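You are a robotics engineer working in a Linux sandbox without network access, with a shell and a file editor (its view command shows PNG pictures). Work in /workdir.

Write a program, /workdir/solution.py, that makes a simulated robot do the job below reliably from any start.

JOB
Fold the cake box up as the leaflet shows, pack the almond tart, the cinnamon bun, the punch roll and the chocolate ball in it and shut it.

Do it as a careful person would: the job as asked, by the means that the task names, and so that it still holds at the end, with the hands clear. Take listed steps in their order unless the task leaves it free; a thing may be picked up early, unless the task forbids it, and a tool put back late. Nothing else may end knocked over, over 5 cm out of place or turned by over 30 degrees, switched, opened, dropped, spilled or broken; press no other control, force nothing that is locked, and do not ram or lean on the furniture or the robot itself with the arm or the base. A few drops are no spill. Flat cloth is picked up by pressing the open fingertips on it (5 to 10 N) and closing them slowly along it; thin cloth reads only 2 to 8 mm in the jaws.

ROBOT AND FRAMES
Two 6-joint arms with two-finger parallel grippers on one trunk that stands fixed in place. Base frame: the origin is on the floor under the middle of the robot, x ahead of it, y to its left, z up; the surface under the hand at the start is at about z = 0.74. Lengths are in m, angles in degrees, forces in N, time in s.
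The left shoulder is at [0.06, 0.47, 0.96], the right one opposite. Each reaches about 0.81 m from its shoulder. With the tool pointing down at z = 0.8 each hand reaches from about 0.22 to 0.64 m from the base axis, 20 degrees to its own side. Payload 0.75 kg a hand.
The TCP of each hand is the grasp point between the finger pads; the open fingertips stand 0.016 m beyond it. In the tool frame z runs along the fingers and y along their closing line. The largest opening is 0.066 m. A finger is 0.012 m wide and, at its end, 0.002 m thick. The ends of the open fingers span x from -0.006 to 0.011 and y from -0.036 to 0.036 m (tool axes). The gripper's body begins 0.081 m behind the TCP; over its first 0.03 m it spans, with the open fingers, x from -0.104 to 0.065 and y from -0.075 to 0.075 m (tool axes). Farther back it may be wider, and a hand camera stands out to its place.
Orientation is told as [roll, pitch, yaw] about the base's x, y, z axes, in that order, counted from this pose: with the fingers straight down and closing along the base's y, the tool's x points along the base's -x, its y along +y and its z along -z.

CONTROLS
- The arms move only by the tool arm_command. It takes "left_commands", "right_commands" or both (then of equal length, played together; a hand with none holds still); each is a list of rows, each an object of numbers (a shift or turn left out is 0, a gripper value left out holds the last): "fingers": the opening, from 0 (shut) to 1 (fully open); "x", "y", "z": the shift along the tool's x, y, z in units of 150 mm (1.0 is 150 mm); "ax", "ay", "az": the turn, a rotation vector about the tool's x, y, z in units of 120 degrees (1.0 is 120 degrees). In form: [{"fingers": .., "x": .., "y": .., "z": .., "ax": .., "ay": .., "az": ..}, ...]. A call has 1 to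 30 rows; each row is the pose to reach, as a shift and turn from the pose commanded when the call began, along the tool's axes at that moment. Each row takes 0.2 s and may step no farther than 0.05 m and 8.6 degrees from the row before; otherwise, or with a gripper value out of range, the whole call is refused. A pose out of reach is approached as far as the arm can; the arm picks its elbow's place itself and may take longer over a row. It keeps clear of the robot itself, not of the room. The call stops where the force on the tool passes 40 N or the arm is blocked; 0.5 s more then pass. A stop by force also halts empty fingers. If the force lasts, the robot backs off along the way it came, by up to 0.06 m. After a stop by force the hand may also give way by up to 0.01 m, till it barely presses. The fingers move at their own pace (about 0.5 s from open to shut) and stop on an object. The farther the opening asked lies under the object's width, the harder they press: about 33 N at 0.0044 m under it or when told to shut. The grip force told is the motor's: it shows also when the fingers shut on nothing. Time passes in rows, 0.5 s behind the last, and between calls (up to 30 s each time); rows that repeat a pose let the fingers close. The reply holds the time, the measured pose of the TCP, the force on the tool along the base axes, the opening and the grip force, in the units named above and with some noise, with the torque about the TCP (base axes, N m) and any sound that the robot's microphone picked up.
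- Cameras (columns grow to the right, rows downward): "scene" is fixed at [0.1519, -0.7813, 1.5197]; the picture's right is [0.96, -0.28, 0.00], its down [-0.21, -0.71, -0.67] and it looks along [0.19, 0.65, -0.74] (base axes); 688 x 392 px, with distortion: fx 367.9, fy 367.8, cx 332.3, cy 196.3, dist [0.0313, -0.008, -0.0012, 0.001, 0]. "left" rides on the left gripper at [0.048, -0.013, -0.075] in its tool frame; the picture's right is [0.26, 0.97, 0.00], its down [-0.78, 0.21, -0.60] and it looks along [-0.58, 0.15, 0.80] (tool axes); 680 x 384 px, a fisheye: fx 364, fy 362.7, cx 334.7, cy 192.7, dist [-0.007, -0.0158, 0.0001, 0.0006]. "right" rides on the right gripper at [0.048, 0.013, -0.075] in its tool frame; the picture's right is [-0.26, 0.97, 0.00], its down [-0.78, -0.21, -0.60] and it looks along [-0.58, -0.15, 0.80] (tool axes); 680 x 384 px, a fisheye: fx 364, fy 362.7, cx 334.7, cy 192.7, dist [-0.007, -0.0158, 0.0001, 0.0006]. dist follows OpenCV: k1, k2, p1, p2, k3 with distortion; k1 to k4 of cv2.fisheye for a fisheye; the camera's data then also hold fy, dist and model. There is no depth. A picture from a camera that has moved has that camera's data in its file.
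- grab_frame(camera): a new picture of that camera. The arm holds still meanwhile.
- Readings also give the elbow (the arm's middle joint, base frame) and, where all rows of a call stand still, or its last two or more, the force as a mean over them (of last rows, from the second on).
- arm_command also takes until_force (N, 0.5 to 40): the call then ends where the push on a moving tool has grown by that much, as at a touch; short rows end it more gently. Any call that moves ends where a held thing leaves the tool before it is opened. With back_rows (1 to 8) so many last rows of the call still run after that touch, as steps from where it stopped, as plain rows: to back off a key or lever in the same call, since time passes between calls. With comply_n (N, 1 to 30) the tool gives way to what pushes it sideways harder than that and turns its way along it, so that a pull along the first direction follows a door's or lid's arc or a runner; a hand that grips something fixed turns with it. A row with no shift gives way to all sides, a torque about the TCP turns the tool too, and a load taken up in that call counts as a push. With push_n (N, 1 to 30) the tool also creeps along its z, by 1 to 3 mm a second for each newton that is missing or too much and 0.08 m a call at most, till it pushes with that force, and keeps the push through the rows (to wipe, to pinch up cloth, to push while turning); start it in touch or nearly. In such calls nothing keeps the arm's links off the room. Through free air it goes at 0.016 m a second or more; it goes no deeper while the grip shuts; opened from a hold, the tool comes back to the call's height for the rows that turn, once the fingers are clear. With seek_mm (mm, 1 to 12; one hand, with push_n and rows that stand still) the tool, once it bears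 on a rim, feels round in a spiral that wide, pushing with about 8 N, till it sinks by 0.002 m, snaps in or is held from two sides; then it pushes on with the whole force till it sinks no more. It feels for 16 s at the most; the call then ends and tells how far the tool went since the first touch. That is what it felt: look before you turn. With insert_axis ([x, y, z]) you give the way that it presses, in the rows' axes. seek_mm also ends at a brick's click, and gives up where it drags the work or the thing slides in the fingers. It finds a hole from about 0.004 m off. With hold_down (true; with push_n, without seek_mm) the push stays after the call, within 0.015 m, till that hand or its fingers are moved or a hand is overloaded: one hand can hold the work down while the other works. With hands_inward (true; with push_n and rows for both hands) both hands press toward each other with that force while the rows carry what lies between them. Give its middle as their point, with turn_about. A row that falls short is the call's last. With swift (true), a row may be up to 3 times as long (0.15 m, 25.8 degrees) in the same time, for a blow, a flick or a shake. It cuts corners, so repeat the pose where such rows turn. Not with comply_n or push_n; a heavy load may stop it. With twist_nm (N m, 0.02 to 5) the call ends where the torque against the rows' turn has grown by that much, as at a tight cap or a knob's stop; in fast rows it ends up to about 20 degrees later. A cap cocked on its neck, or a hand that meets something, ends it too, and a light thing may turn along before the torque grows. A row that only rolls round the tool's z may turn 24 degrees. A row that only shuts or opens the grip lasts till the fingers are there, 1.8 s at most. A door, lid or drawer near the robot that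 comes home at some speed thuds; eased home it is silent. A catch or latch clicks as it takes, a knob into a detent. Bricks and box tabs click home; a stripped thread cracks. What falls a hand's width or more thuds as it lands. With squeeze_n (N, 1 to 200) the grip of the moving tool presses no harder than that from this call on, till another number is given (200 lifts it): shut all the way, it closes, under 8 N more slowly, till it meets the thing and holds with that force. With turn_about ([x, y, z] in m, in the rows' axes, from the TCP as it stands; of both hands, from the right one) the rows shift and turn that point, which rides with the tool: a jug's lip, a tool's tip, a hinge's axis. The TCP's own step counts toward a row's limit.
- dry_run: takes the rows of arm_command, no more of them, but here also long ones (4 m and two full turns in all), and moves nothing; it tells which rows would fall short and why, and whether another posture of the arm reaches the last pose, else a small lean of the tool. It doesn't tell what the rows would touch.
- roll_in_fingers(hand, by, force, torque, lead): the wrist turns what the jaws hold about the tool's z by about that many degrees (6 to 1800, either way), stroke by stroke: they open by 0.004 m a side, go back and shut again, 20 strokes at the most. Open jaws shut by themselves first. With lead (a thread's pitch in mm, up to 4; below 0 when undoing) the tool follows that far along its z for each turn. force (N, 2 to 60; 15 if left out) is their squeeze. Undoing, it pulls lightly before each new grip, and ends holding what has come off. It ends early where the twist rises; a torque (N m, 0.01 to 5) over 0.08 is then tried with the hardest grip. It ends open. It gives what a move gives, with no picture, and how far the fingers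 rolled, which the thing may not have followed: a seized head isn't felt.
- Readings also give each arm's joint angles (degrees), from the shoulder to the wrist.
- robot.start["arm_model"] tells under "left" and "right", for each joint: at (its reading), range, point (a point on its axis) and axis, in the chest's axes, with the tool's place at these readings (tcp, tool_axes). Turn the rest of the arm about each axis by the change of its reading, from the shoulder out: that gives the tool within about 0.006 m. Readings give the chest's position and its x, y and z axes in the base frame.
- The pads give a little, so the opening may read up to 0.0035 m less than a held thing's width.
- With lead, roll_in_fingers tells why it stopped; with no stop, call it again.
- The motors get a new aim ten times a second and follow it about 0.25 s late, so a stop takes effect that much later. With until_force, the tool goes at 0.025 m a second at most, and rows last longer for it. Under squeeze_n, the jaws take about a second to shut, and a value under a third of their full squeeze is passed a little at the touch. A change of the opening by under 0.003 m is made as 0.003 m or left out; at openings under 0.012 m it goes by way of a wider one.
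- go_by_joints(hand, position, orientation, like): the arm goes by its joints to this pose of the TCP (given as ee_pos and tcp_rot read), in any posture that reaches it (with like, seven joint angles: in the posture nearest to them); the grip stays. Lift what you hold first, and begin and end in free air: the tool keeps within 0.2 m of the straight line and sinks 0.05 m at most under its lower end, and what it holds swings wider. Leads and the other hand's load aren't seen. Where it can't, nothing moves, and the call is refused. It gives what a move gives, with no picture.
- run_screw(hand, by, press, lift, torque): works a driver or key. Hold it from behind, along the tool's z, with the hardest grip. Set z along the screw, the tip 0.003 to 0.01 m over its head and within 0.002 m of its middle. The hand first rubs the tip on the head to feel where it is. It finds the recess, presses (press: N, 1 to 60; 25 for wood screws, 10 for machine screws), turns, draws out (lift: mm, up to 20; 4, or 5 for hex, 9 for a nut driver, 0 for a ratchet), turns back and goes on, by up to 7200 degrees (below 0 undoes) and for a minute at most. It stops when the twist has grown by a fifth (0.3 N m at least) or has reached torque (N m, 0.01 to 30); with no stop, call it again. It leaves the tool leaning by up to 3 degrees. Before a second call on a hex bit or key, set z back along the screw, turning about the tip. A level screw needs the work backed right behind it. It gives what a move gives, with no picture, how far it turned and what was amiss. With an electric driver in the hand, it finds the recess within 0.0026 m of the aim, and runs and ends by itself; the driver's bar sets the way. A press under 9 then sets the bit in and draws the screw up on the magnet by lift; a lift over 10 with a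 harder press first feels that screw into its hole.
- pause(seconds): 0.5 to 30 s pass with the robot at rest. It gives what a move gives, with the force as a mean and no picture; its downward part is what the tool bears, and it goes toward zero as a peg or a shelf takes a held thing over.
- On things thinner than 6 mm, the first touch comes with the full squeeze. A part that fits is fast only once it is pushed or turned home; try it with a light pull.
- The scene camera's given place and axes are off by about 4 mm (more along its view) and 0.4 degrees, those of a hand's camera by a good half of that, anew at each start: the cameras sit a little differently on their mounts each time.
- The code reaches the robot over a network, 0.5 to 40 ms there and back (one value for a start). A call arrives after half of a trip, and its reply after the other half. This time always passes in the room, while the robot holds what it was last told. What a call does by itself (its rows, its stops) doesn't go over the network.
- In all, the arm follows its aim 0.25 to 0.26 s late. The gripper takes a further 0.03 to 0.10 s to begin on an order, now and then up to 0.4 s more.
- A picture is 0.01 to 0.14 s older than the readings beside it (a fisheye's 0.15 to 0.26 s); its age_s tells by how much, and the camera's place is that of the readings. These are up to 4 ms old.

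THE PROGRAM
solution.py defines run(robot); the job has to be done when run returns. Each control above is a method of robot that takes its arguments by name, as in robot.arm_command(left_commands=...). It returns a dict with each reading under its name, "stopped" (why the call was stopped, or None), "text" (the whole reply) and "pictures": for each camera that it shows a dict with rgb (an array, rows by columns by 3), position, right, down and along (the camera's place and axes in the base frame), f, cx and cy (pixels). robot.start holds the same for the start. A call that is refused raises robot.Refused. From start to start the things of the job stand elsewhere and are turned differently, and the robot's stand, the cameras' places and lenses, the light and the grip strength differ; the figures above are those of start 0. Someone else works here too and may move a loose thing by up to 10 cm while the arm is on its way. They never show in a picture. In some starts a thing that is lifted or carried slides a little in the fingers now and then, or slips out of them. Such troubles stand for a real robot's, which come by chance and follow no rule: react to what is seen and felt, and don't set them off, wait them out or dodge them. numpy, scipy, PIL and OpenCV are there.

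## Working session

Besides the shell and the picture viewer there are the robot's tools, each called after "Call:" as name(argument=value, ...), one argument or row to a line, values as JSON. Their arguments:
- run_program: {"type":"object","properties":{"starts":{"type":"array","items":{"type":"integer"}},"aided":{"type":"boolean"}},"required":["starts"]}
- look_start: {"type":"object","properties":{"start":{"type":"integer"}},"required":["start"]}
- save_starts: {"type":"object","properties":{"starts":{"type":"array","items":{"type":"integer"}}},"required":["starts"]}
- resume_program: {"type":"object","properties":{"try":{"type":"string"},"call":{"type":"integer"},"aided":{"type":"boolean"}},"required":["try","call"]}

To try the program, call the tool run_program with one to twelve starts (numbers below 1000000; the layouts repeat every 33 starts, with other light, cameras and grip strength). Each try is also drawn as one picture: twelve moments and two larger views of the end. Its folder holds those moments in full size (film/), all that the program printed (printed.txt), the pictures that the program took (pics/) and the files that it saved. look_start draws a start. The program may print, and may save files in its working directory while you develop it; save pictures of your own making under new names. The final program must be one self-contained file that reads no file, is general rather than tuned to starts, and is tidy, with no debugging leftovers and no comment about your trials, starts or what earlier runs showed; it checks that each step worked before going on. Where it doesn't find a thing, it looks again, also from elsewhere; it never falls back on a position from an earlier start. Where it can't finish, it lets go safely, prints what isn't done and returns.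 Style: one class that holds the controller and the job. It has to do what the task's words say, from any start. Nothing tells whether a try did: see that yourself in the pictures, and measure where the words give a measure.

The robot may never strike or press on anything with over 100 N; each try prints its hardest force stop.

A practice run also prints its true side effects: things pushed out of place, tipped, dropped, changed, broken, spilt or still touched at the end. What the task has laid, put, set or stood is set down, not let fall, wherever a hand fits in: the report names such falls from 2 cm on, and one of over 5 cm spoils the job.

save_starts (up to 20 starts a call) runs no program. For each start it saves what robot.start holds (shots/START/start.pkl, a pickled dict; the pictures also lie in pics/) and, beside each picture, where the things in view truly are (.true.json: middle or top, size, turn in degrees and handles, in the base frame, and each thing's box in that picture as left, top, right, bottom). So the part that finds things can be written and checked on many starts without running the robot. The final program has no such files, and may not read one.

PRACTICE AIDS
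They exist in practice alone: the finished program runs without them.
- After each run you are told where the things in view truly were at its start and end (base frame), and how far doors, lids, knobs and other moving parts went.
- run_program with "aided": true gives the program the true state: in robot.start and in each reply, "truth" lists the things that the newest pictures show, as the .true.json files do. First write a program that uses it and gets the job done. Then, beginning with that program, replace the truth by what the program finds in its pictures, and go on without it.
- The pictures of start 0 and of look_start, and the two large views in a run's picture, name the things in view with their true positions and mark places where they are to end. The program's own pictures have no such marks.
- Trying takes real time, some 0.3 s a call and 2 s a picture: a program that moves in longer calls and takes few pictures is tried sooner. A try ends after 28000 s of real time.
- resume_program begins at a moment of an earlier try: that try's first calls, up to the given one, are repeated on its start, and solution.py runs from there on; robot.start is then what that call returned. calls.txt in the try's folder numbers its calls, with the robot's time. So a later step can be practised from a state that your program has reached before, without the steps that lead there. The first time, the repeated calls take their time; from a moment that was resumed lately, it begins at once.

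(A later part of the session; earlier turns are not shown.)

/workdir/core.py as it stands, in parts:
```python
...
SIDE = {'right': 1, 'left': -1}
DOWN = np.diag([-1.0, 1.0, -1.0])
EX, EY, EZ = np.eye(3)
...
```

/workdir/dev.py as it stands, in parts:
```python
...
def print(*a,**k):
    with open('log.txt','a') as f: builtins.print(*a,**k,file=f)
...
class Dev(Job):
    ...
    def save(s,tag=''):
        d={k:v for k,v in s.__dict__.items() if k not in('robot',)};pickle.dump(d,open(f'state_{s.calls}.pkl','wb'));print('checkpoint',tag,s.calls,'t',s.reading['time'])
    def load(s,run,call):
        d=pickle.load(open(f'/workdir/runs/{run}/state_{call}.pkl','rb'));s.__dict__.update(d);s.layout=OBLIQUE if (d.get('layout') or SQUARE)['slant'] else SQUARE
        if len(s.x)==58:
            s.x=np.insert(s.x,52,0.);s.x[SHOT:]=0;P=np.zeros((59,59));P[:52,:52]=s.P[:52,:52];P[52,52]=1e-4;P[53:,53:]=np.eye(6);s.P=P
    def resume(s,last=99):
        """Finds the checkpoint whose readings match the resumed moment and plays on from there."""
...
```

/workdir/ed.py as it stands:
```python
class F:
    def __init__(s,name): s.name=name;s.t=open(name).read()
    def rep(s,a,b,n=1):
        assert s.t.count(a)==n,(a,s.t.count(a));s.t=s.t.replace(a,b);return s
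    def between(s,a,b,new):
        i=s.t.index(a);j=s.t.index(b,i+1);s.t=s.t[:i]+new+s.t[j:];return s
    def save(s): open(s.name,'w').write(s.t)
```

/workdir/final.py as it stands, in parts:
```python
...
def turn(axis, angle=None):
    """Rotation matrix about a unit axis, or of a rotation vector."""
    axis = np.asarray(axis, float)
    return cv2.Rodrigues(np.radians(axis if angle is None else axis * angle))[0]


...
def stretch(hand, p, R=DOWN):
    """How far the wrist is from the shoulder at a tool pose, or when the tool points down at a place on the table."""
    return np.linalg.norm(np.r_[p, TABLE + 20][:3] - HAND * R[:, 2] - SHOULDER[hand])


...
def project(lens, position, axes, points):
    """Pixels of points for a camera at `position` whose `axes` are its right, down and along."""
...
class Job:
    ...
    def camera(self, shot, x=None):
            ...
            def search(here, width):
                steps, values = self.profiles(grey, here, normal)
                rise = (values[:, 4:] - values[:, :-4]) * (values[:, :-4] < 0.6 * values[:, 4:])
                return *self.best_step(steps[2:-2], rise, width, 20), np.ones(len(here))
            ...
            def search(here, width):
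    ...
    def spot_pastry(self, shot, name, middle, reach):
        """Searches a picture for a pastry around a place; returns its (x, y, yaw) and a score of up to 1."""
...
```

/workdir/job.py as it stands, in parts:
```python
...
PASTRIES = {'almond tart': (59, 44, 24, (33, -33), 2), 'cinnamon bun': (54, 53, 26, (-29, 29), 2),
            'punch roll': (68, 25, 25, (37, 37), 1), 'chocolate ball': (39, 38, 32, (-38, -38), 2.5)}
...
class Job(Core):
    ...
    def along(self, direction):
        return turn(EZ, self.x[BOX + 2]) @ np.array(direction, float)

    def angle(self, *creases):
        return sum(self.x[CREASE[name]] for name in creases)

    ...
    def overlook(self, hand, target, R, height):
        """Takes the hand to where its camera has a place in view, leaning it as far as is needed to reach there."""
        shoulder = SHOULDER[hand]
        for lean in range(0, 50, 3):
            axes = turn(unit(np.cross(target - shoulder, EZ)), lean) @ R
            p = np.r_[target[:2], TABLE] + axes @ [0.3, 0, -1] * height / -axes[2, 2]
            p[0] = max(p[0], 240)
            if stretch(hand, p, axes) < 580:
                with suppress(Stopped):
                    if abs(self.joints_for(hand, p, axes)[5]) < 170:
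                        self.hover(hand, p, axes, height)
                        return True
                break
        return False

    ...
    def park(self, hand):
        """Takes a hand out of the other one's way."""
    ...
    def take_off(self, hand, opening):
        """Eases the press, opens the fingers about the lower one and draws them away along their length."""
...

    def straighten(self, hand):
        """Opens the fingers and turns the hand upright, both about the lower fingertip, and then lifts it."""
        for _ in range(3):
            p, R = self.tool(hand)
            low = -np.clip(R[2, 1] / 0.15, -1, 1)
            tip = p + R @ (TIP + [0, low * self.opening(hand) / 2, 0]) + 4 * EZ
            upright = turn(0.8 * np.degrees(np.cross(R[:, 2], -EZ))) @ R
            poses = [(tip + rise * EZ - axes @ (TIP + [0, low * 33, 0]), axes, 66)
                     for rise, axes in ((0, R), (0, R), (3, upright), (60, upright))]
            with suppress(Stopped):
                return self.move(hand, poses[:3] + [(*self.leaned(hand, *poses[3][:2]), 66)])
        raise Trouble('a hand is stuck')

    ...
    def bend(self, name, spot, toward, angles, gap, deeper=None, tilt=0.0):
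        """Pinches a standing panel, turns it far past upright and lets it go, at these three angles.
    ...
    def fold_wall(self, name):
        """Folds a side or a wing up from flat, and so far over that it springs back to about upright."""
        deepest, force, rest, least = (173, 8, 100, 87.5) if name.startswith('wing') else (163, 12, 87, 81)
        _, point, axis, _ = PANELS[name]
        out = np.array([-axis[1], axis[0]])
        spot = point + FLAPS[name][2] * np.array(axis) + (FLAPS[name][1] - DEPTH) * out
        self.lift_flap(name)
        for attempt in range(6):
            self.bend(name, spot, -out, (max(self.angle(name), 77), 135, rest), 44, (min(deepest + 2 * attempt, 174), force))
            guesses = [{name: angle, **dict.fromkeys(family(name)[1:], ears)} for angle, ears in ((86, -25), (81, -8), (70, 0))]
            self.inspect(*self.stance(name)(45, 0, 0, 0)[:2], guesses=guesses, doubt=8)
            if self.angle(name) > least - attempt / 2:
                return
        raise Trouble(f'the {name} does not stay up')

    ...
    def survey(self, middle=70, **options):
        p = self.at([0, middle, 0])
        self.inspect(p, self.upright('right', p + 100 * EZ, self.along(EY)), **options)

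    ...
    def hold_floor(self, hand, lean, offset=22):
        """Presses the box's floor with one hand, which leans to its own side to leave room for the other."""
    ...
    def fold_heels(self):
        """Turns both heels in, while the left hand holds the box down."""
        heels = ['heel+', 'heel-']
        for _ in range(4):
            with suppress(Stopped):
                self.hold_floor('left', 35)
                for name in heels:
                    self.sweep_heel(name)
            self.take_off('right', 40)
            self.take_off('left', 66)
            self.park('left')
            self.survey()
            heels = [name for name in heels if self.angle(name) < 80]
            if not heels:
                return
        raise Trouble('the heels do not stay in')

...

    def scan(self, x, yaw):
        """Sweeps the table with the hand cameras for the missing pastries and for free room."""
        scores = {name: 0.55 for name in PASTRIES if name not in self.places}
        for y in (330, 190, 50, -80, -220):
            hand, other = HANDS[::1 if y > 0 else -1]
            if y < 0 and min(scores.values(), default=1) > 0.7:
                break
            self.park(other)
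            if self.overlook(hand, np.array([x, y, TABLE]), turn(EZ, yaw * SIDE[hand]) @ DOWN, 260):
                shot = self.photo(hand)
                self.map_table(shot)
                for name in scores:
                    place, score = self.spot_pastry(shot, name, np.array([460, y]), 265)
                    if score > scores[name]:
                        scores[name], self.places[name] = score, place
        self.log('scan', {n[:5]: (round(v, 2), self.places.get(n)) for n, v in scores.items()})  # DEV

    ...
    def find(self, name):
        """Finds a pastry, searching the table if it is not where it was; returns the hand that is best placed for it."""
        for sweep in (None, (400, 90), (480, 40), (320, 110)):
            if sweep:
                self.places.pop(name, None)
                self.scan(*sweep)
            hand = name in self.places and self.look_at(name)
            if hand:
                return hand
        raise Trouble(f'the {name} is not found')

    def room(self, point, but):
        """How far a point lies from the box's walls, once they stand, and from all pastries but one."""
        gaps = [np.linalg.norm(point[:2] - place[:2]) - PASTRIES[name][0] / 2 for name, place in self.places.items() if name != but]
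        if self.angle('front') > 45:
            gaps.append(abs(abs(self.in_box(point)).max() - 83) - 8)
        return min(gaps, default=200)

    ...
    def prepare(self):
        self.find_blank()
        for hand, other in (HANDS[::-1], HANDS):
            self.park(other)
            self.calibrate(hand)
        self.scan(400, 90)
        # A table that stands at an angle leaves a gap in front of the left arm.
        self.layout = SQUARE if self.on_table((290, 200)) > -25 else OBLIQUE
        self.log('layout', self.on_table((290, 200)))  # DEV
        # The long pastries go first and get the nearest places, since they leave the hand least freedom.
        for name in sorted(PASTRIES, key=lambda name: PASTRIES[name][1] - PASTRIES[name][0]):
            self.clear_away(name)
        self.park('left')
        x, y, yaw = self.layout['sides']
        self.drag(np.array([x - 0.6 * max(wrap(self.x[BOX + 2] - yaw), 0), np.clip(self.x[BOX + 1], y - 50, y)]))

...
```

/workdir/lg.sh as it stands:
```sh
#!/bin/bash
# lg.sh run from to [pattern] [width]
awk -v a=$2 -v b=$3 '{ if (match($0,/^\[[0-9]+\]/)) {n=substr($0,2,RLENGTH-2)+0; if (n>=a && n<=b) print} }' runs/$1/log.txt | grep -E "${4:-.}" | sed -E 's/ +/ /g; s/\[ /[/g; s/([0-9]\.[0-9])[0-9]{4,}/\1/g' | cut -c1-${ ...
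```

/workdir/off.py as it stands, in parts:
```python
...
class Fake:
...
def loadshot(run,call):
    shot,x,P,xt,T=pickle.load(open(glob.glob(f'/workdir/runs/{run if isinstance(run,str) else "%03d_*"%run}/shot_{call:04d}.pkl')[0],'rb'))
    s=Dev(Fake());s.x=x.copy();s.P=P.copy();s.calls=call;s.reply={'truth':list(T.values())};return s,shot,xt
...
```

```bash
cd /workdir && ./lg.sh 099_start131 1179 1480 . 230 | grep -v NEAR | awk 'NR<=75'
```

```text
[1179] pastry chocolate ball left 0.81 [393.2 50.4 0. ] err [2.2 -0.6 -180. ] 0
[1183] see right 0.94 box [357.3 12.8 181.2] err [3.7 -2.9 0.2] {'inner': (90, 95)} 
[1185] forked: tips [-4.2 239.8 70.8] [-4.3 293.8 33. ] op 65.9 g 0.1 F [4. 2. 2.] | box [353.6 15.8 181. ] 0 inner 95 back 19 lid -3 flap 55 side+ 90 side- 90 heel+ 92 heel- 94 wing+ 91 wing- 86
[1186] upright: tips [-4.7 37.8 200.5] [-4. 103.7 200.5] op 65.9 g 0.1 F [7. 10. -3.] | box [353.7 15.7 181.1] 0 top 84 back 82 lid 7 flap 55 side+ 90 side- 90 heel+ 92 heel- 94 wing+ 91 wing- 86
[1187] over: tips [-4. -34.8 206.9] [-3.5 11.7 160.3] op 65.9 g 0.0 F [-1. -0. 4.] | box [354.4 40.5 181.7] 0 front 90 top 84 inner 95 back 90 lid 36 flap 55 side+ 90 side- 90 wing+ 91 wing- 85
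[1188] STOP stopped in row 13 (right hand): the force on the tool passed its limit at 42 N (the readings are from after the stop); the commanded pose is now the m: tips [-5. 23.8 171.1] [-4.9 46.7 143. ] op 36.2 g 0.0 F [-1. 0. -4
[1195] see left 0.30 box [363. 25.4 181.7] err [6.7 -52.7 -0.4] {'inner': (90, 95), 'back': (88, -99), 'lid': (92, -99), 'flap': (88, 56)} [-116.0, -128.0, -122.0, -142.0, -172.0, -170.0, -164.0, -182.3, -241.6]
[1198] see left 0.66 box [362.3 40.2 181.8] err [6.1 -37.9 -0.3] {'inner': (90, 95), 'back': (101, -99), 'lid': (77, 14), 'flap': (33, 56)} [-38.8, -45.5, -60.0, 24.0, -100.4, -55.5, -33.9, -42.3, -41.9]
[1198] seek 0.3 [365.3 86.8 184.2]
[1198] see left 0.96 box [361.6 76.6 181.8] err [5.3 -1.5 -0.4] {'inner': (90, 95), 'back': (34, -99), 'lid': (16, 14), 'flap': (45, 56)} [112.0, 110.0, -102.0, -86.8, -98.3, -43.1, 66.4, 147.6, 112.0]
[1198] shown 0.8
[1203] pinched: tips [25.1 -85.1 37.8] [25.1 -79.7 37.7] op 5.4 g 33.7 F [-4. 8. -1.] | box [355.8 80.1 181.8] 0 front 90 top 84 inner 97 back 34 side+ 90 side- 89 ear+ 90 ear- 90 heel+ 92 heel- 94
[1204] carried: tips [24.8 -84.5 36.7] [24.9 -79.1 36.6] op 5.4 g 33.2 F [2. -5. 3.] | box [356. 17.2 181.2] 0 front 90 top 82 inner 98 back 34 side+ 90 side- 89 ear+ 90 ear- 90 heel+ 92 heel- 94
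[1210] see right 0.87 box [361.2 13.9 180.9] err [5.1 -3.4 -0.3] {'top': (85, 81), 'flap': (45, 56), 'wing-': (85, 80)} 
[1212] forked: tips [-2.7 185.9 147.3] [-2.7 249.8 131.2] op 65.9 g 0.0 F [-1. 1. 3.] | box [356. 17.4 181.2] 0 top 81 back 34 lid 14 flap 56 side+ 90 side- 89 heel+ 92 heel- 94 wing+ 91 wing- 80
[1213] upright: tips [-7.6 -12.9 194.2] [-6.8 53. 194.3] op 65.9 g 0.1 F [10. 15. -4.] | box [356. 17.2 181.2] 0 top 81 back 82 lid 26 flap 56 side+ 90 side- 89 heel+ 92 heel- 94 wing+ 91 wing- 80
[1214] over: tips [-6.6 -36.9 208.1] [-5.6 9.4 161.2] op 65.9 g 0.1 F [-0. -1. 5.] | box [357.2 40.1 182. ] 0 front 90 top 81 inner 98 back 90 lid 37 flap 56 side+ 90 side- 89 wing+ 91 wing- 80
[1215] STOP stopped in row 13 (right hand): the force on the tool passed its limit at 41 N (the readings are from after the stop); the commanded pose is now the m: tips [-5.2 -6.1 188.9] [-6.2 17. 159. ] op 37.8 g 2.8 F [3. 2. 1.]
[1223] see left 0.98 box [364.4 52.4 181.5] err [5.9 -2.5 -0.3] {'top': (85, 81), 'inner': (90, 98), 'back': (37, -99), 'lid': (15, -99), 'flap': (45, 56)} [-134.0, -134.0, -110.0, -96.0, -206.3, -178.0, -155.2, -95.2, -174.4]
[1223] shown 0.8
[1228] pinched: tips [22.6 -84.3 38. ] [22.6 -78.9 38. ] op 5.4 g 33.0 F [3. -4. 2.] | box [359. 55.6 181.9] 0 front 90 top 80 inner 100 back 36 side+ 90 side- 89 ear+ 90 ear- 90 heel+ 90 heel- 94
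[1229] carried: tips [23. -83.9 37.8] [23. -78.5 37.7] op 5.4 g 33.3 F [-1. 0. 6.] | box [354.2 15.7 180.7] 0 front 90 top 79 inner 101 back 36 side+ 90 side- 89 ear+ 90 ear- 90 heel+ 90 heel- 94
[1235] see right 0.89 box [358.9 12.1 180.7] err [4.7 -3.6 0. ] {'top': (85, 78), 'flap': (45, 56)} 
[1237] forked: tips [-4.7 180.9 151.3] [-4.8 244.9 136.9] op 65.6 g 0.1 F [-1. -0. 3.] | box [354.2 15.7 180.7] 0 top 78 back 36 lid 15 flap 56 side+ 90 side- 89 heel+ 90 heel- 94 wing+ 91 wing- 78
[1238] upright: tips [-7.2 -11.8 195. ] [-7. 53.8 195.1] op 65.6 g 0.1 F [9. 14. -4.] | box [354.2 15.6 180.6] 0 top 78 back 82 lid 26 flap 56 side+ 90 side- 89 heel+ 90 heel- 94 wing+ 91 wing- 78
[1239] over: tips [-4.6 -36.3 206.9] [-4.3 9.7 160.5] op 65.3 g 0.0 F [-2. -1. 6.] | box [355.4 38.1 181. ] 0 front 90 top 78 inner 101 back 90 lid 37 flap 56 side+ 90 side- 89 wing+ 91 wing- 78
[1240] STOP stopped in row 13 (right hand): the force on the tool passed its limit at 42 N (the readings are from after the stop); the commanded pose is now the m: tips [-4.4 -4. 181.6] [-4.9 8.5 165.4] op 20.5 g 0.3 F [3. 3. 1.] 
[1248] see left 0.99 box [362.9 46.4 180.4] err [5.8 -3.1 -0.2] {'top': (85, 78), 'inner': (90, 101), 'back': (38, -99), 'lid': (16, -99), 'flap': (45, 56), 'heel-': (94, 90)} [-88.0, -110.0, -106.0, -90.0, -169.2, -121.2, -66.3, 
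[1248] shown 0.7
[1253] pinched: tips [24.7 -84.1 36.8] [24.7 -78.7 36.8] op 5.4 g 33.0 F [4. -4. 1.] | box [357.2 50.9 180.7] 0 front 90 top 78 inner 102 back 36 side+ 90 side- 89 ear+ 90 ear- 90 heel+ 90 heel- 90
[1254] carried: tips [25.1 -84.2 39.6] [25.2 -78.8 39.6] op 5.4 g 33.2 F [2. -5. 9.] | box [356.2 16.2 181.5] 0 front 90 top 75 inner 105 back 36 side+ 89 side- 89 ear+ 90 ear- 90 heel+ 90 heel- 90
[1260] see right 0.72 box [360.2 15. 181.8] err [4.5 -3.9 -0. ] {'inner': (90, 68), 'flap': (45, 56), 'side+': (90, 87), 'heel-': (94, 90)} 
[1260] RETRY the lid does not stay shut
[1264] see right 0.72 box [359.7 14.5 182. ] err [4.1 -4.4 0.2] {'inner': (90, 68), 'flap': (45, 56), 'side+': (90, 87), 'heel-': (94, 90)} 
[1266] see right 0.77 box [359.4 14.5 182.1] err [3.8 -4.5 0.3] {'inner': (90, 68), 'flap': (45, 56), 'side+': (90, 87), 'heel-': (95, 90)} 
[1268] forked: tips [-4.1 179.7 152.5] [-4.6 244.2 138.8] op 65.9 g 0.0 F [-1. -0. 2.] | box [355.7 18.9 181.8] 0 inner 68 back 36 lid 16 flap 56 side+ 87 side- 89 heel+ 90 heel- 90 wing+ 91 wing- 77
[1269] upright: tips [-5.3 -16.8 194.2] [-5.1 49.1 194.4] op 65.9 g 0.1 F [8. 11. -3.] | box [355.7 18.6 181.8] 0 inner 68 back 83 lid 26 flap 56 side+ 87 side- 89 heel+ 90 heel- 90 wing+ 91 wing- 77
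[1270] over: tips [-4.1 -32.1 207.3] [-3.8 14.6 160.8] op 65.9 g 0.0 F [-1. -1. 3.] | box [356.1 44.8 182.6] 0 top 45 inner 68 back 90 lid 37 flap 56 side+ 86 side- 88 ear- 87 wing+ 91 wing- 76
[1271] 66: tips [-2.7 37.2 101.9] [-2.6 48.4 90.6] op 15.9 g 0.0 F [-1. -1. 4.] | box [355.6 52.3 182.3] 0 inner 63 back 91 lid 49 flap 56 side+ 86 side- 79 heel+ 95 heel- 100 wing+ 91 wing- 71
[1274] taken: tips [-2.9 -69.4 99.5] [-2.6 -24.5 109. ] op 45.9 g 1.0 F [-1. 1. 4.] | box [356.5 38.8 182.4] 0 front 49 top 43 inner 63 back 90 lid 65 flap 99 heel+ 94 heel- 104 wing+ 91 wing- 81
[1279] backed: tips [-2. 64.7 79.6] [-1.5 112.9 38. ] op 63.7 g 0.1 F [-0. -1. 3.] | box [356.5 38.8 182.4] 0 front 49 top 43 inner 63 back 90 lid 65 flap 99 heel+ 94 heel- 104 wing+ 91 wing- 81
[1284] see left 0.54 box [361.6 39.9 182.1] err [4.9 1.2 -0.3] {'inner': (90, 63), 'back': (82, 86), 'lid': (59, 55), 'flap': (57, 58), 'side-': (89, 81)} [-132.0, -138.0, 8.0, 2.0]
[1287] see left 0.27 box [382. 23.1 175. ] err [25.3 -15.6 -7.4] {'inner': (90, 63), 'back': (90, 86), 'lid': (62, 55), 'flap': (42, 58), 'side+': (92, 86), 'side-': (89, 81)} [-92.0, -106.0, -100.7, -88.3]
[1287] seek 0.6 [391.4 46.5 170.1]
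[1287] see left 0.27 box [383.1 33.7 174.6] err [26.4 -5. -7.9] {'inner': (90, 63), 'back': (86, 86), 'lid': (65, 55), 'flap': (55, 58), 'side+': (92, 86), 'side-': (89, 81)} [-183.2, -173.2, -95.2, -111.6]
[1290] see left 0.45 box [369. 37.8 182.9] err [12.3 -0.9 0.5] {'inner': (90, 63), 'back': (84, 86), 'lid': (54, 55), 'flap': (38, 58), 'side+': (90, 86), 'side-': (88, 81), 'wing-': (77, 81)} [-100.0, -96.0, -67.2, -47.2]
[1290] seek 0.4 [355.4 34.5 191.1]
[1290] see left 0.45 box [368.8 38.7 183. ] err [12.2 0. 0.5] {'inner': (90, 63), 'back': (83, 86), 'lid': (55, 55), 'flap': (38, 58), 'side+': (90, 86), 'side-': (89, 81), 'wing-': (77, 81)} [-92.0, -116.8, -108.0, -62.0]
[1293] see left 0.54 box [358.3 37.4 184.1] err [1.7 -1.2 1.7] {'inner': (90, 63), 'back': (85, 86), 'lid': (54, 55), 'flap': (52, 58), 'side+': (90, 86), 'side-': (87, 81)} [-89.6, -97.6, 30.0, -8.0]
[1293] seek 0.6 [415.4 46.5 140.1]
[1293] see left 0.25 box [399. 47.8 139.1] err [42.3 9.2 -43.3] {'inner': (90, 63), 'back': (77, 86), 'lid': (88, 55), 'flap': (92, 58), 'side+': (90, 86), 'side-': (89, 81)} [-130.0, -121.5, -162.8, -207.6]
[1296] see left 0.52 box [362.3 41.3 182.4] err [5.6 2.7 -0. ] {'inner': (90, 63), 'back': (81, 86), 'lid': (59, 55), 'flap': (38, 58), 'side-': (87, 81)} [-98.0, -100.0, -30.0, -16.0]
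[1296] seek 0.5 [325.4 34.5 146.1]
[1296] see left 0.36 box [367.2 36.4 182.4] err [10.5 -2.2 -0.1] {'inner': (90, 63), 'back': (87, 86), 'lid': (91, 55), 'flap': (88, 58), 'side-': (86, 81)} [-202.0, -234.3, -224.0, -240.0]
[1299] see left 0.99 box [361.7 38.1 182.4] err [5. -0.5 -0.1] {'inner': (90, 63), 'back': (83, 86), 'lid': (58, 55), 'flap': (60, 58), 'side+': (90, 86), 'side-': (89, 81)} [-64.0, -70.0, 128.0, 96.0]
[1299] shown 0.3
[1302] taken: tips [-5. -90.6 97.8] [-5. -45.7 107.4] op 45.9 g 0.0 F [0. 2. 4.] | box [356.6 38.7 182.4] 0 front 49 top 43 inner 63 back 91 lid 68 flap 58 ear+ 85 ear- 83 heel+ 95 heel- 104
[1303] tucking: tips [-5.5 -87.9 91.9] [-5.4 -40.7 104.8] op 48.9 g 0.1 F [-6. 7. -1.] | box [356.6 38.7 182.4] 0 front 49 top 43 inner 63 back 90 lid 70 flap 66 ear+ 85 ear- 83 heel+ 94 heel- 102
[1304] tucking: tips [-5.5 -84.3 88.1] [-5.2 -37.4 102.5] op 49.1 g 0.6 F [1. -1. 3.] | box [357. 37.9 182.7] 0 front 49 top 43 inner 63 back 89 lid 71 flap 74 ear+ 85 ear- 82 heel+ 94 heel- 101
[1305] tucking: tips [-5.8 -82.9 85.8] [-6.2 -36.8 100.2] op 48.3 g 0.3 F [4. -5. 2.] | box [357.7 31.9 182.2] 0 front 49 top 43 inner 63 back 89 lid 72 flap 76 ear+ 85 ear- 82 heel+ 94 heel- 102
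[1306] tucking: tips [-6.3 -81.1 86.6] [-6.1 -37.1 98.7] op 45.6 g 0.8 F [5. -8. 1.] | box [357.4 26.8 183. ] 0 front 49 top 43 inner 63 back 89 lid 72 flap 78 ear+ 85 ear- 82 heel+ 94 heel- 102
[1310] tucked: tips [-3.9 -81.7 85.2] [-3.7 -38. 97.3] op 45.4 g 0.5 F [-6. 7. -1.] | box [358.1 24.7 182.5] 0 front 49 top 43 inner 63 back 89 lid 73 flap 75 ear+ 85 ear- 83 heel+ 94 heel- 101
[1311] entered: tips [-5. -87.8 67.2] [-5.2 -45.6 84.3] op 45.6 g 0.6 F [0. 0. 7.] | box [358.3 23.6 182.4] 0 front 42 top 49 inner 68 back 87 lid 81 flap 64 ear+ 85 ear- 85 heel+ 91 heel- 91
[1312] freed: tips [-4.6 -120.5 65.1] [-4.6 -55.3 74.5] op 65.9 g 0.1 F [5. -6. 2.] | box [358.3 23.8 182.4] 0 front 42 top 49 inner 68 back 91 lid 82 flap 46 ear+ 85 ear- 85 heel+ 96 heel- 96
[1317] see left 0.54 box [362.8 24.2 181.6] err [4.4 0.7 -0.8] {'back': (81, 85), 'lid': (70, 66), 'flap': (43, 45), 'ear-': (90, 85), 'heel-': (95, 91), 'wing-': (83, 86)} [-164.0, -53.2, -12.0, 2.0]
[1320] see left 0.41 box [368.4 57.8 181.9] err [10. 34.3 -0.4] {'back': (76, 85), 'lid': (86, 66), 'flap': (92, 45), 'ear-': (90, 85), 'heel-': (95, 91), 'wing-': (79, 86)} [-20.4, -47.5, -62.8, -62.0]
[1320] seek 0.5 [357.7 28.1 173.4]
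[1320] see left 0.36 box [372.6 57.4 181.9] err [14.3 34. -0.5] {'back': (79, 85), 'lid': (86, 66), 'flap': (90, 45), 'ear-': (90, 85), 'heel-': (95, 91), 'wing-': (79, 86)} [-29.6, -134.8, -88.8, -47.5]
[1323] see left 0.34 box [364.2 58.6 182.5] err [5.9 35.1 0.1] {'back': (79, 85), 'lid': (65, 66), 'flap': (58, 45), 'ear-': (90, 85), 'heel-': (95, 91), 'wing-': (80, 86)} [-75.6, -94.0, -20.0, -42.0]
[1323] seek 0.5 [363.7 34.1 182.4]
[1323] see left 0.29 box [363.5 57.4 183.2] err [5.2 33.9 0.8] {'back': (81, 85), 'lid': (60, 66), 'flap': (37, 45), 'ear-': (90, 85), 'heel-': (95, 91), 'wing-': (79, 86)} [-62.4, -96.0, -48.0, -42.0]
[1326] see left 0.48 box [357.4 68.1 182.2] err [-0.9 44.6 -0.1] {'back': (91, 85), 'lid': (88, 66), 'flap': (92, 45), 'side+': (91, 87), 'side-': (91, 88), 'ear-': (90, 85), 'heel-': (95, 91), 'wing-': (79, 86)} [-112.0, -9.6, -8
[1326] seek 0.6 [405.7 40.1 224.4]
[1326] see left 0.29 box [392.1 39.9 216.6] err [33.8 16.5 34.2] {'back': (92, 85), 'lid': (66, 66), 'flap': (57, 45), 'ear-': (90, 85), 'heel-': (95, 91), 'wing-': (80, 86)} [-134.0, -136.8, -98.0, -100.0]
[1329] see left 0.50 box [363.5 24.9 182.6] err [5.2 1.4 0.2] {'back': (84, 85), 'lid': (68, 66), 'flap': (52, 45), 'ear-': (90, 85), 'heel-': (95, 91), 'wing-': (82, 86)} [-124.4, -94.4, -36.0, -60.0]
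```

```bash
cd /workdir && cat > tops.py <<'E'
import sys,re,glob
for d in sorted(glob.glob(f'runs/{sys.argv[1]}')):
    out=[];last=None;on=False
    for l in open(d+'/log.txt'):
        on|=l.startswith('== back ears')
        m=re.match(r'\[(\d+)\] (\S+)',l);a=re.search(r' top (\d+)',l.split('|')[-1])
        if m and a and on:
            if a.group(1)!=last: out.append(f'{m.group(1)}{m.group(2)[:5]}:{a.group(1)}')
            last=a.group(1)
    print(d[5:],*out)
E
python3 tops.py '099_*'; python3 tops.py '093_*'
```

```text
099_start116 1244pinch:90 1600held::89 1658gripp:87
099_start117 527pinch:88 549crimp:87 871held::86 914gripp:84
099_start118 565pinch:88 888held::87 909pinch:86 966gripp:85
099_start120 582pinch:88 924held::86 965gripp:85
099_start123 782pinch:88 804crimp:87 1217held::86 1269gripp:84
099_start124 1197pinch:88 1524pinch:91 1536held::89 1589gripp:88
099_start125 899pinch:88 1255held::87 1308gripp:86
099_start126 593pinch:88 929held::87 950pinch:86 972gripp:85
099_start127 569pinch:88 920pinch:89 933held::87 975gripp:86
099_start129 686pinch:89 919pinch:88 1082pinch:89 1094held::87 1304carri:85 1322forke:84
099_start130 627pinch:88 642crimp:87 1034pinch:88 1046held::86 1066pinch:87 1098gripp:85
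099_start131 572pinch:88 1020held::86 1042carri:85 1062gripp:84 1204carri:82 1212forke:81 1228pinch:80 1229carri:79 1237forke:78 1254carri:75 1270over::45 1274taken:43 1311enter:49 1335taken:48 1345freed:46 1377pinch:50 1405pinch:54
093_start34 499pinch:89 863carri:88 874held::87 927gripp:85
093_start37 557pinch:10 905pinch:13 924pinch:10 1213front:2 1218STOP:16 1231front:4 1236STOP:16 1256front:15 1259backe:17 1277freed:10 1344front:15 1349backe:17 1367freed:10 1434front:12 1439STOP:16 1459front:15 1463backe:16 1481freed:10 1548front:12 1552STOP:16 1565front:11 1569STOP:16
093_start39 501pinch:88 895held::86 916pinch:87 938gripp:85
093_start40 567pinch:89 919held::88 941carri:87 962gripp:86
093_start41 494pinch:88 849held::87 892gripp:85
093_start43 651pinch:87 871pinch:86 968pinch:87 980held::85 1002carri:84 1023gripp:83
093_start44 557pinch:88 962held::86 1014gripp:85
093_start45 561pinch:88 908held::87 951gripp:85
093_start46 499pinch:88 864held::86 907gripp:85 980gripp:84
093_start48 529pinch:88 960held::87 1003gripp:86 1050gripp:85
093_start68 680pinch:87 1005held::86 1169freed:85
093_start96 611pinch:88 956held::87
```

```bash
cd /workdir && ./lg.sh 099_start123 30 335 'pastry|scan|aside|RETRY|carrying' 200 | head -90
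```

```text
[50] scan {'almon': (0.55, None), 'cinna': (0.92, array([472.3, 133. , 0. ])), 'punch': (0.93, array([356. , 169.2, -30.9])), 'choco': (0.88, array([408.9, 234.9, 0. ]))}
[54] pastry punch roll left 0.92 [356.3 164.5 -30.3] err [-0.7 1.5 -179.3] 0
[54] aside punch roll left [356.3 164.5] [340. 190.] [0. 0. -1.] 47.0
[58] pastry punch roll left 0.87 [356.5 164.1 -31.8] err [-0.5 1.1 -180.8] 0
[63] carrying: tips [119.6 -324.7 45. ] [129.3 -304.4 44.9] op 22.5 g 1.5 F [-1. 0. -5.] | box [452.1 -160.6 174.7] 0 
[64] carrying: tips [140. -349.5 12.9] [149.7 -329.2 12.9] op 22.5 g 1.5 F [-1. 1. 2.] | box [452.1 -160.6 174.7] 0 
[65] carrying: tips [143.4 -352.3 3.3] [153.1 -332. 3.3] op 22.5 g 1.5 F [5. -3. 3.] | box [452.1 -160.6 174.7] 0 
[71] pastry punch roll left 0.92 [333.8 195.5 -30.5] err [-1.2 1.5 -179.5] 0
[87] scan {'almon': (0.55, None)}
[104] scan {'almon': (0.55, None)}
[121] scan {'almon': (0.55, None)}
[121] RETRY the almond tart is not found
[174] scan {'almon': (0.55, None)}
[178] pastry punch roll left 0.92 [333.7 195.3 -30.4] err [-1.3 1.3 -179.4] 0
[194] scan {'almon': (0.55, None)}
[211] scan {'almon': (0.55, None)}
[228] scan {'almon': (0.55, None)}
[228] RETRY the almond tart is not found
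[281] scan {'almon': (0.55, None)}
[285] pastry punch roll left 0.92 [333.4 195.3 -30.6] err [-1.6 1.3 -179.6] 0
[301] scan {'almon': (0.55, None)}
[318] scan {'almon': (0.55, None)}
[335] scan {'almon': (0.58, array([327.8, 279.4, 85.5]))}
```

```bash
cd /workdir && cat off.py; ls runs/099_start123/shot_00[3-9]*.pkl; cat > t1.py <<'E'
from off import *
import glob
ims=[]
for f in sorted(glob.glob('runs/099_start123/shot_0*.pkl')):
    c=int(f[-8:-4])
    if c>125 or c<30: continue
    shot,x,P,tx,T=pickle.load(open(f,'rb'))
    if 'almond tart' not in T: continue
    j,shot,_=loadshot('099_start123',c)
    t=np.array(T['almond tart']['centre'])*1000
    pl,sc=j.spot_pastry(shot,'almond tart',t,30)
    uv=project(shot,*j.camera(shot),t[None])[0]
    print(c,shot['name'],t,T['almond tart']['yaw'],pl,round(sc,2),uv,np.linalg.norm(j.camera(shot)[0]-t))
    ims.append(shot['rgb'][...,::-1])
cv2.imwrite('v.jpg',np.vstack([np.hstack(ims[:2]),np.hstack(ims[2:4])]))
E
python3 t1.py
```

```text
from dev import *
class Fake:
    start=pickle.load(open('/workdir/shots/0/start.pkl','rb'))
def loadshot(run,call):
    shot,x,P,xt,T=pickle.load(open(glob.glob(f'/workdir/runs/{run if isinstance(run,str) else "%03d_*"%run}/shot_{call:04d}.pkl')[0],'rb'))
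    s=Dev(Fake());s.x=x.copy();s.P=P.copy();s.calls=call;s.reply={'truth':list(T.values())};return s,shot,xt
print=say
runs/099_start123/shot_0031.pkl
runs/099_start123/shot_0034.pkl
runs/099_start123/shot_0037.pkl
runs/099_start123/shot_0040.pkl
runs/099_start123/shot_0043.pkl
runs/099_start123/shot_0047.pkl
runs/099_start123/shot_0050.pkl
runs/099_start123/shot_0054.pkl
runs/099_start123/shot_0058.pkl
runs/099_start123/shot_0071.pkl
runs/099_start123/shot_0074.pkl
runs/099_start123/shot_0077.pkl
runs/099_start123/shot_0080.pkl
runs/099_start123/shot_0084.pkl
runs/099_start123/shot_0087.pkl
runs/099_start123/shot_0091.pkl
runs/099_start123/shot_0094.pkl
runs/099_start123/shot_0097.pkl
31 left [332. 276. 752.] 85.0 [360.9 247.8  50.2] 0.07 [587.  356.1] 363.6797763015604
34 left [332. 276. 752.] 85.0 [305.8 249.8 -90. ] -2.0 [-1000. -1000.] 265.24404379949624
37 left [332. 276. 752.] 85.0 [340.9 278.9 -60.3] 0.05 [238.9 128.2] 375.4830204535034
40 left [332. 276. 752.] 85.0 [358.6 249.   47.5] 0.09 [262.6  -7. ] 331.67812770646856
43 left [332. 276. 752.] 85.0 [305.8 249.8 -90. ] -2.0 [ 305.4 -150.9] 342.9777220680044
47 right [332. 276. 752.] 85.0 [330.4 271.6 -89.7] 0.51 [449.  301.4] 580.2333448219447
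50 right [332. 276. 752.] 85.0 [330.8 269.5  88.9] 0.38 [448.5 342.5] 702.0087434853101
54 left [332. 276. 752.] 85.0 [329.  278.7  84. ] 0.95 [463.7  43.9] 254.2273500412869
58 left [332. 276. 752.] 85.0 [359.4 248.4  41. ] 0.19 [593.7  -9.2] 165.27308492005494
71 left [332. 276. 752.] 85.0 [329.  278.4  87.3] 0.83 [436.2  70. ] 254.52029648724806
74 left [332. 276. 752.] 85.0 [346.  247.8  67.4] 0.1 [238.9 128.5] 376.9601426804101
77 left [332. 276. 752.] 85.0 [359.3 249.4  47.9] 0.11 [263.7  -8.6] 331.00999758894926
80 left [332. 276. 752.] 85.0 [305.8 249.8 -90. ] -2.0 [ 302.8 -150.6] 343.28023753307826
84 right [332. 276. 752.] 85.0 [330.8 272.8  88.5] 0.51 [447.8 302.7] 579.7952152441035
87 right [332. 276. 752.] 85.0 [330.1 269.3  88.3] 0.41 [449.5 342.6] 701.794024914009
91 left [332. 276. 752.] 85.0 [357.7 249.3  52. ] 0.08 [190.1 -11.5] 349.510245560057
94 left [332. 276. 752.] 85.0 [305.8 249.8 -90. ] -2.0 [331.  -85.2] 327.178507219268
97 left [332. 276. 752.] 85.0 [305.8 249.8 -90. ] -2.0 [ 479.9 -127.6] 362.7727869500964
101 right [332. 276. 752.] 85.0 [330.2 276.3  69.1] 0.2 [644.  135.2] 534.7256527501213
104 right [332. 276. 752.] 85.0 [345.1 271.2  65.8] -0.41 [675.5 173.2] 652.1524955114402
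108 left [332. 276. 752.] 85.0 [328.2 279.7  84.2] 0.44 [337.5 143.2] 368.814207916785
111 left [332. 276. 752.] 85.0 [359.2 249.1  53.9] 0.1 [318.9   6.7] 326.99091646955935
114 left [332. 276. 752.] 85.0 [305.8 249.8 -90. ] -2.0 [ 303.3 -142.3] 340.4245326032178
118 right [332. 276. 752.] 85.0 [330.9 271.1  87.4] 0.51 [317.5 316.4] 575.4566707537891
121 right [332. 276. 752.] 85.0 [331.2 269.1  83.8] 0.3 [314.  355.4] 696.831864989525
125 right [332. 276. 752.] 85.0 [305.8 249.8 -90. ] -2.0 [-1000. -1000.] 533.9771388302072
```

View /workdir/v.jpg

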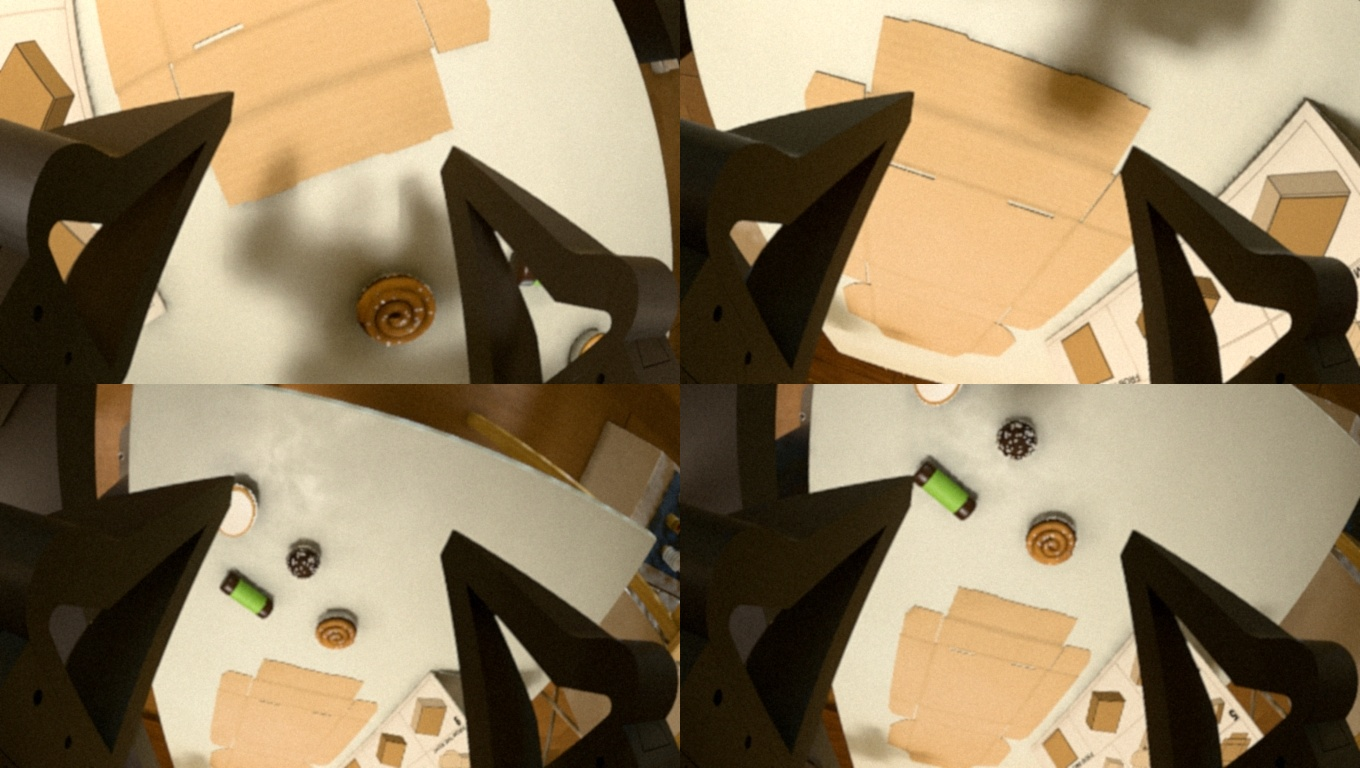

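```bash
cd /workdir && for n in almond cinnamon punch chocolate; do echo $n; for d in runs/09[0-9]_start*; do [ -f $d/log.txt ] && grep -h "pastry $n" $d/log.txt | awk -v d=${d##*start} '$6<0.66{printf "%s%s:%s ",d,$1,$6}'; done; echo; done; grep -h '] scan' runs/09[0-9]_start*/log.txt | grep cinna | sed -E "s/array\([^)]*\)//g; s/[(),'{}]//g" | awk '{print $4,$6,$8,$10}' | sort | head -20 | tr '\n' ';'
```

```text
almond
23[72]:0.07 23[77]:0.06 3[99]:0.63 35[104]:0.17 35[109]:0.17 116[1640]:0.12 116[1648]:0.15 118[938]:0.15 118[946]:0.14 127[85]:0.55 
cinnamon
38[957]:0.30 38[965]:0.25 55[888]:0.65 56[1008]:0.64 37[1057]:0.62 118[999]:0.65 123[1301]:0.64 130[1130]:0.53 130[1133]:0.56 
punch
30[80]:0.01 46[955]:0.19 46[964]:0.10 46[967]:0.09 46[970]:0.10 96[50]:0.19 96[56]:0.00 96[59]:0.01 127[69]:0.63 131[1117]:0.03 131[1124]:0.20 131[1133]:0.08 131[1136]:0.08 
chocolate
2[205]:0.53 3[241]:0.53 30[215]:0.49 35[171]:0.57 36[139]:0.61 36[1022]:0.39 42[76]:0.61 56[1042]:0.36 39[77]:0.48 40[90]:0.53 40[1038]:0.55 44[76]:0.43 45[129]:0.62 45[1028]:0.65 68[188]:0.60 96[136]:0.45 117[998]:0.61 118[88]:0.60 120[1030]:0.61 127[147]:0.60 127[1082]:0.63 130[1179]:0.59 
0.55 0.92 0.94 0.98;0.55 cinna: punch: choco:;0.55 cinna: punch: choco:;0.55 cinna: punch: choco:;0.56 0.78 0.9 0.78;0.59 0.99 0.76 0.85;0.6 0.9 0.95 0.72;0.6 0.92 0.94 0.93;0.6 0.92 0.96 0.84;0.6 0.96 0.55 choco:;0.61 0.91 0.93 0.83;0.63 0.86 0.95 0.76;0.63 0.97 0.95 0.91;0.64 0.83 0.9 0.98;0.64 0.88 0.94 0.8;0.65 0.8 0.92 0.94;0.66 0.86 0.96 0.88;0.66 0.9 0.96 0.82;0.66 0.94 0.93 0.9;0.66 0.97 0.92 0.83;
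```

```bash
cd /workdir && python3 - <<'E'
from ed import F
f=F('job.py')
f.rep('''    def scan(self, x, yaw):
        """Sweeps the table with the hand cameras for the missing pastries and for free room."""
        scores = {name: 0.55 for name in PASTRIES if name not in self.places}
''','''    def scan(self, x, yaw, height, least):
        """Sweeps the table with the hand cameras for free room and for what looks most like each missing pastry."""
        scores = {name: least for name in PASTRIES if name not in self.places}
''')
f.rep("turn(EZ, yaw * SIDE[hand]) @ DOWN, 260):","turn(EZ, yaw * SIDE[hand]) @ DOWN, height):")
f.rep('''        for sweep in (None, (400, 90), (480, 40), (320, 110)):
            if sweep:
                self.places.pop(name, None)
                self.scan(*sweep)
''','''        for sweep in (None, (400, 90, 260), (330, 90, 170), (450, 90, 170), (560, 60, 170), (390, 120, 150), (270, 90, 150)):
            if sweep:
                self.places.pop(name, None)
                self.scan(*sweep, 0.3)
''')
f.rep('''        self.scan(400, 90)
''','''        self.scan(400, 90, 260, 0.55)
''')
f.rep('''        # The long pastries go first''','''        for name in [name for name in PASTRIES if name not in self.places]:
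            self.find(name)
        # The long pastries go first''')
# pin the box during the wing folds
f.rep('''        deepest, force, rest, least = (173, 8, 100, 87.5) if name.startswith('wing') else (163, 12, 87, 81)
''','''        wing = name.startswith('wing')
        deepest, force, rest, least = (173, 8, 100, 87.5) if wing else (163, 12, 87, 81)
''')
f.rep('''            self.bend(name, spot, -out, (max(self.angle(name), 77), 135, rest), 44, (min(deepest + 2 * attempt, 174), force))
''','''            with suppress(Stopped):
                self.hold_floor('left', *((28, 22) if wing else (35, 165)))
            self.bend(name, spot, -out, (max(self.angle(name), 77), 135, rest), 44, (min(deepest + 2 * attempt, 174), force))
            self.release('left')
''')
f.rep('''            self.take_off('left', 66)
            self.park('left')
            self.survey()
''','''            self.release('left')
            self.survey()
''')
f.rep('''            self.take_off('left', 66)
            self.park('left')
            self.survey(guesses''','''            self.release('left')
            self.survey(guesses''')
f.rep('''    def straighten(self, hand):''','''    def release(self, hand):
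        self.take_off(hand, 66)
        self.park(hand)

    def straighten(self, hand):''')
f.save()
E
grep -n "def pack" -A6 job.py; cat > solution.py <<'E'
import sys;sys.path.insert(0,'/workdir')
from dev import *
def run(robot):
    Dev(robot).resume(2)
E
```

```text
1028:    def pack(self, name):
1029-        for attempt in range(7):
1030-            if abs(self.in_box(self.places[name])).max() > 80:
1031-                self.park('right')
1032-                self.inspect(self.at([0, -20, 0]), turn(EZ, -30) @ DOWN, hand='left')
1033-            hand = self.find(name)
1034-            place = self.in_box(self.places[name])
```

Call:
resume_program(
  try="099_start129",
  call=799,
  aided=true,
)

```text
start 129: the program ran to its end; ended at 1210 s after 119 calls; force stops 0; side effects: none; picture: runs/100_start129/film.png
truly, at the start (base frame, m): cake box middle [0.333, -0.13, 0.741], turned 138.0 degrees; almond tart middle [0.466, -0.026, 0.754], turned -95.0 degrees; cake box inside top [0.332, -0.131, 0.742], turned 138.0 degrees; cinnamon bun middle [0.573, -0.009, 0.753], turned -43.0 degrees; punch roll middle [0.678, 0.13, 0.752], turned 117.0 degrees; chocolate ball middle [0.542, 0.1, 0.756], turned -70.0 degrees; cake box left side middle [0.414, -0.203, 0.741], turned to 0.0 degrees (shut 90.0, open 0.0); cake box left back ear middle [0.339, -0.286, 0.741], turned to 0.0 degrees (shut 90.0, open 0.0); cake box left front ear middle [0.49, -0.118, 0.741], turned to 0.0 degrees (shut 90.0, open 0.0); cake box back wall middle [0.257, -0.214, 0.741], turned to -0.0 degrees (shut 90.0, open 0.0); cake box front wall middle [0.409, -0.046, 0.741], turned to -0.0 degrees (shut 90.0, open 0.0); cake box leaflet middle [0.557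, -0.321, 0.873], turned -135.0 degrees; cake box wall top middle [0.428, -0.025, 0.741], turned to 0.0 degrees (shut 90.0, open 0.0); cake box right side middle [0.252, -0.056, 0.741], turned to -0.0 degrees (shut 90.0, open 0.0); cake box right front ear middle [0.328, 0.028, 0.741], turned to -0.0 degrees (shut 90.0, open 0.0); cake box inner wall middle [0.447, -0.004, 0.741], turned to 0.0 degrees (shut 90.0, open 0.0)
truly, at the end (base frame, m): cake box middle [0.487, -0.035, 0.741], turned 138.0 degrees; almond tart middle [0.565, 0.293, 0.752], turned -96.0 degrees; cake box inside top [0.486, -0.035, 0.742], turned 138.0 degrees; cinnamon bun middle [0.586, 0.234, 0.753], turned -43.0 degrees; punch roll middle [0.514, 0.213, 0.753], turned 147.0 degrees; chocolate ball middle [0.558, 0.143, 0.756], turned -69.0 degrees; cake box lid flap middle [0.275, -0.272, 0.76], turned to 58.1 degrees (shut 90.0, open 0.0); cake box leaflet middle [0.557, -0.321, 0.873], turned -135.0 degrees; cake box left lid wing middle [0.411, -0.271, 0.741], turned to 0.3 degrees (shut 90.0, open 0.0); cake box lid middle [0.338, -0.201, 0.741], turned to 0.0 degrees (shut 90.0, open 0.0); cake box right lid wing middle [0.269, -0.144, 0.76], turned to 64.3 degrees (shut 90.0, open 0.0); cake box left back ear middle [0.472, -0.134, 0.766], turned to 92.8 degrees (shut 90.0, open 0.0); cake box back wall middle [0.411, -0.119, 0.741], turned to -0.0 degrees (shut 90.0, open 0.0)
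truly, parts that move: cake box left side turns from 90 (shut) to 0 (open) degrees: 0 at the start, 0 to 154.9 on the way, 90.5 at the end; cake box left back ear turns from 90 (shut) to 0 (open) degrees: 0 at the start, -31.8 to 172 on the way, 92.8 at the end; cake box left front ear turns from 90 (shut) to 0 (open) degrees: 0 at the start, -31.3 to 157.9 on the way, 89.6 at the end; cake box back wall turns from 90 (shut) to 0 (open) degrees: -0 at the start, -2.8 to 1.2 on the way, -0 at the end; cake box front wall turns from 90 (shut) to 0 (open) degrees: -0 at the start, -0.1 to 90.6 on the way, 89.5 at the end; cake box wall top turns from 90 (shut) to 0 (open) degrees: 0 at the start, -2.1 to 90.3 on the way, 88.5 at the end; cake box right side turns from 90 (shut) to 0 (open) degrees: -0 at the start, -0 to 154.5 on the way, 91.3 at the end; cake box right front ear turns from 90 (shut) to 0 (open) degrees: -0 at the start, -29.6 to 157.8 on the way, 89.6 at the end
resuming (np.float64(0.00039999999999995595), '099_start129', 799, 'lid_flap_up')
TROUBLE in right lid wing up a place is out of reach call 915
```

```bash
cd /workdir && ./lg.sh 100_start129 860 920 . 200 | tail -20; cat > t2.py <<'E'
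from off import *
j=Dev(Fake())
for nm,L in (('sq',SQUARE),('ob',OBLIQUE)):
  for st,offs in (('lid',(22,40)),('far wing',(22,40)),('heels',(22,)),('back',(22,)),('sides',(165,130))):
    j.x[BOX:BOX+3]=L[st]
    for offset in offs:
      o=[]
      for lean in (20,28,35,42):
        s=-1
        R = turn(j.along(EX), -s * lean) @ np.c_[j.along(-s * EY), j.along(-s * EX), -EZ]
        p = j.at([0, offset * s, 5]) - R @ TIP
        o.append(round(stretch('left',p,R)))
      print(nm,st,offset,o)
E
python3 t2.py
```

```text
[863] wing+ closed: in (-13.1, 3.0) out (35.9, 2.6) op 49.0 g 9.4 F 2,26 | 23.3
[864] wing+ rolled: in (-13.4, 3.0) out (32.5, 13.9) op 47.1 g 4.7 F 2,21 | 41.3
[865] wing+ rolled: in (-13.3, 3.4) out (27.3, 22.4) op 44.8 g 4.6 F 3,25 | 56.6
[866] wing+ rolled: in (-13.1, 3.8) out (18.6, 26.2) op 38.8 g 0.1 F 3,22 | 77.1
[867] wing+ rolled: in (-13.2, 3.8) out (10.6, 26.8) op 33.1 g 0.1 F 5,28 | 93.8
[875] see right 0.99 box [484.1 -32.3 137.5] err [2.2 -1.8 0. ] {'wing+': (50, 50)} [249.2, 251.2, 255.2, 323.2, 327.2, 327.2, 325.6]
[883] wing+ down: in (-11.4, 2.9) out (31.5, 2.7) op 42.9 g 0.2 F -1,24 | 49.8
[884] wing+ closed: in (-11.3, 2.8) out (24.0, 2.6) op 35.3 g 0.4 F 0,28 | 49.8
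[885] wing+ slid: in (-11.3, 2.9) out (1.6, 2.9) op 12.9 g 2.2 F -1,28 | 78.4
[886] wing+ rolled: in (-11.3, 3.3) out (-2.5, 6.8) op 9.5 g 0.0 F -2,23 | 103.9
[887] wing+ rolled: in (-11.7, 3.9) out (-5.9, 9.5) op 8.0 g 0.1 F 1,22 | 125.9
[888] wing+ rolled: in (-10.8, 3.1) out (1.6, 3.8) op 12.5 g 0.0 F 0,16 | 82.1
[894] see right 0.99 box [488.8 -36.2 138.2] err [2. -1.8 -0.1] {'wing+': (64, 64)} [207.2, 205.2, 211.2, 215.2, 229.2, 255.2, 261.2]
[895] RETRY a place is out of reach
[901] see right 0.97 box [489.6 -34.1 138.2] err [3. 0.6 -0.3] {} 
[904] see right 0.99 box [488.4 -36.1 138.3] err [1.6 -1.6 0. ] {'wing+': (64, 64)} 
[905] RETRY a place is out of reach
[911] see right 0.98 box [489.3 -33.8 138.2] err [2.7 1. -0.3] {} 
[914] see right 1.00 box [488.7 -36.6 138.2] err [1.8 -2.1 -0. ] {'wing+': (64, 64)} 
[915] RETRY a place is out of reach
sq lid 22 [600, 578, 560, 546]
sq lid 40 [585, 563, 546, 532]
sq far wing 22 [577, 565, 556, 550]
sq far wing 40 [568, 557, 549, 543]
sq heels 22 [600, 578, 560, 546]
sq back 22 [578, 555, 537, 521]
sq sides 165 [539, 518, 502, 489]
sq sides 130 [567, 546, 529, 515]
ob lid 22 [650, 652, 655, 659]
ob lid 40 [651, 654, 657, 662]
ob far wing 22 [607, 607, 608, 611]
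ob far wing 40 [606, 607, 609, 612]
ob heels 22 [564, 561, 559, 559]
ob back 22 [535, 528, 524, 522]
ob sides 165 [648, 651, 655, 660]
ob sides 130 [645, 647, 650, 654]
```

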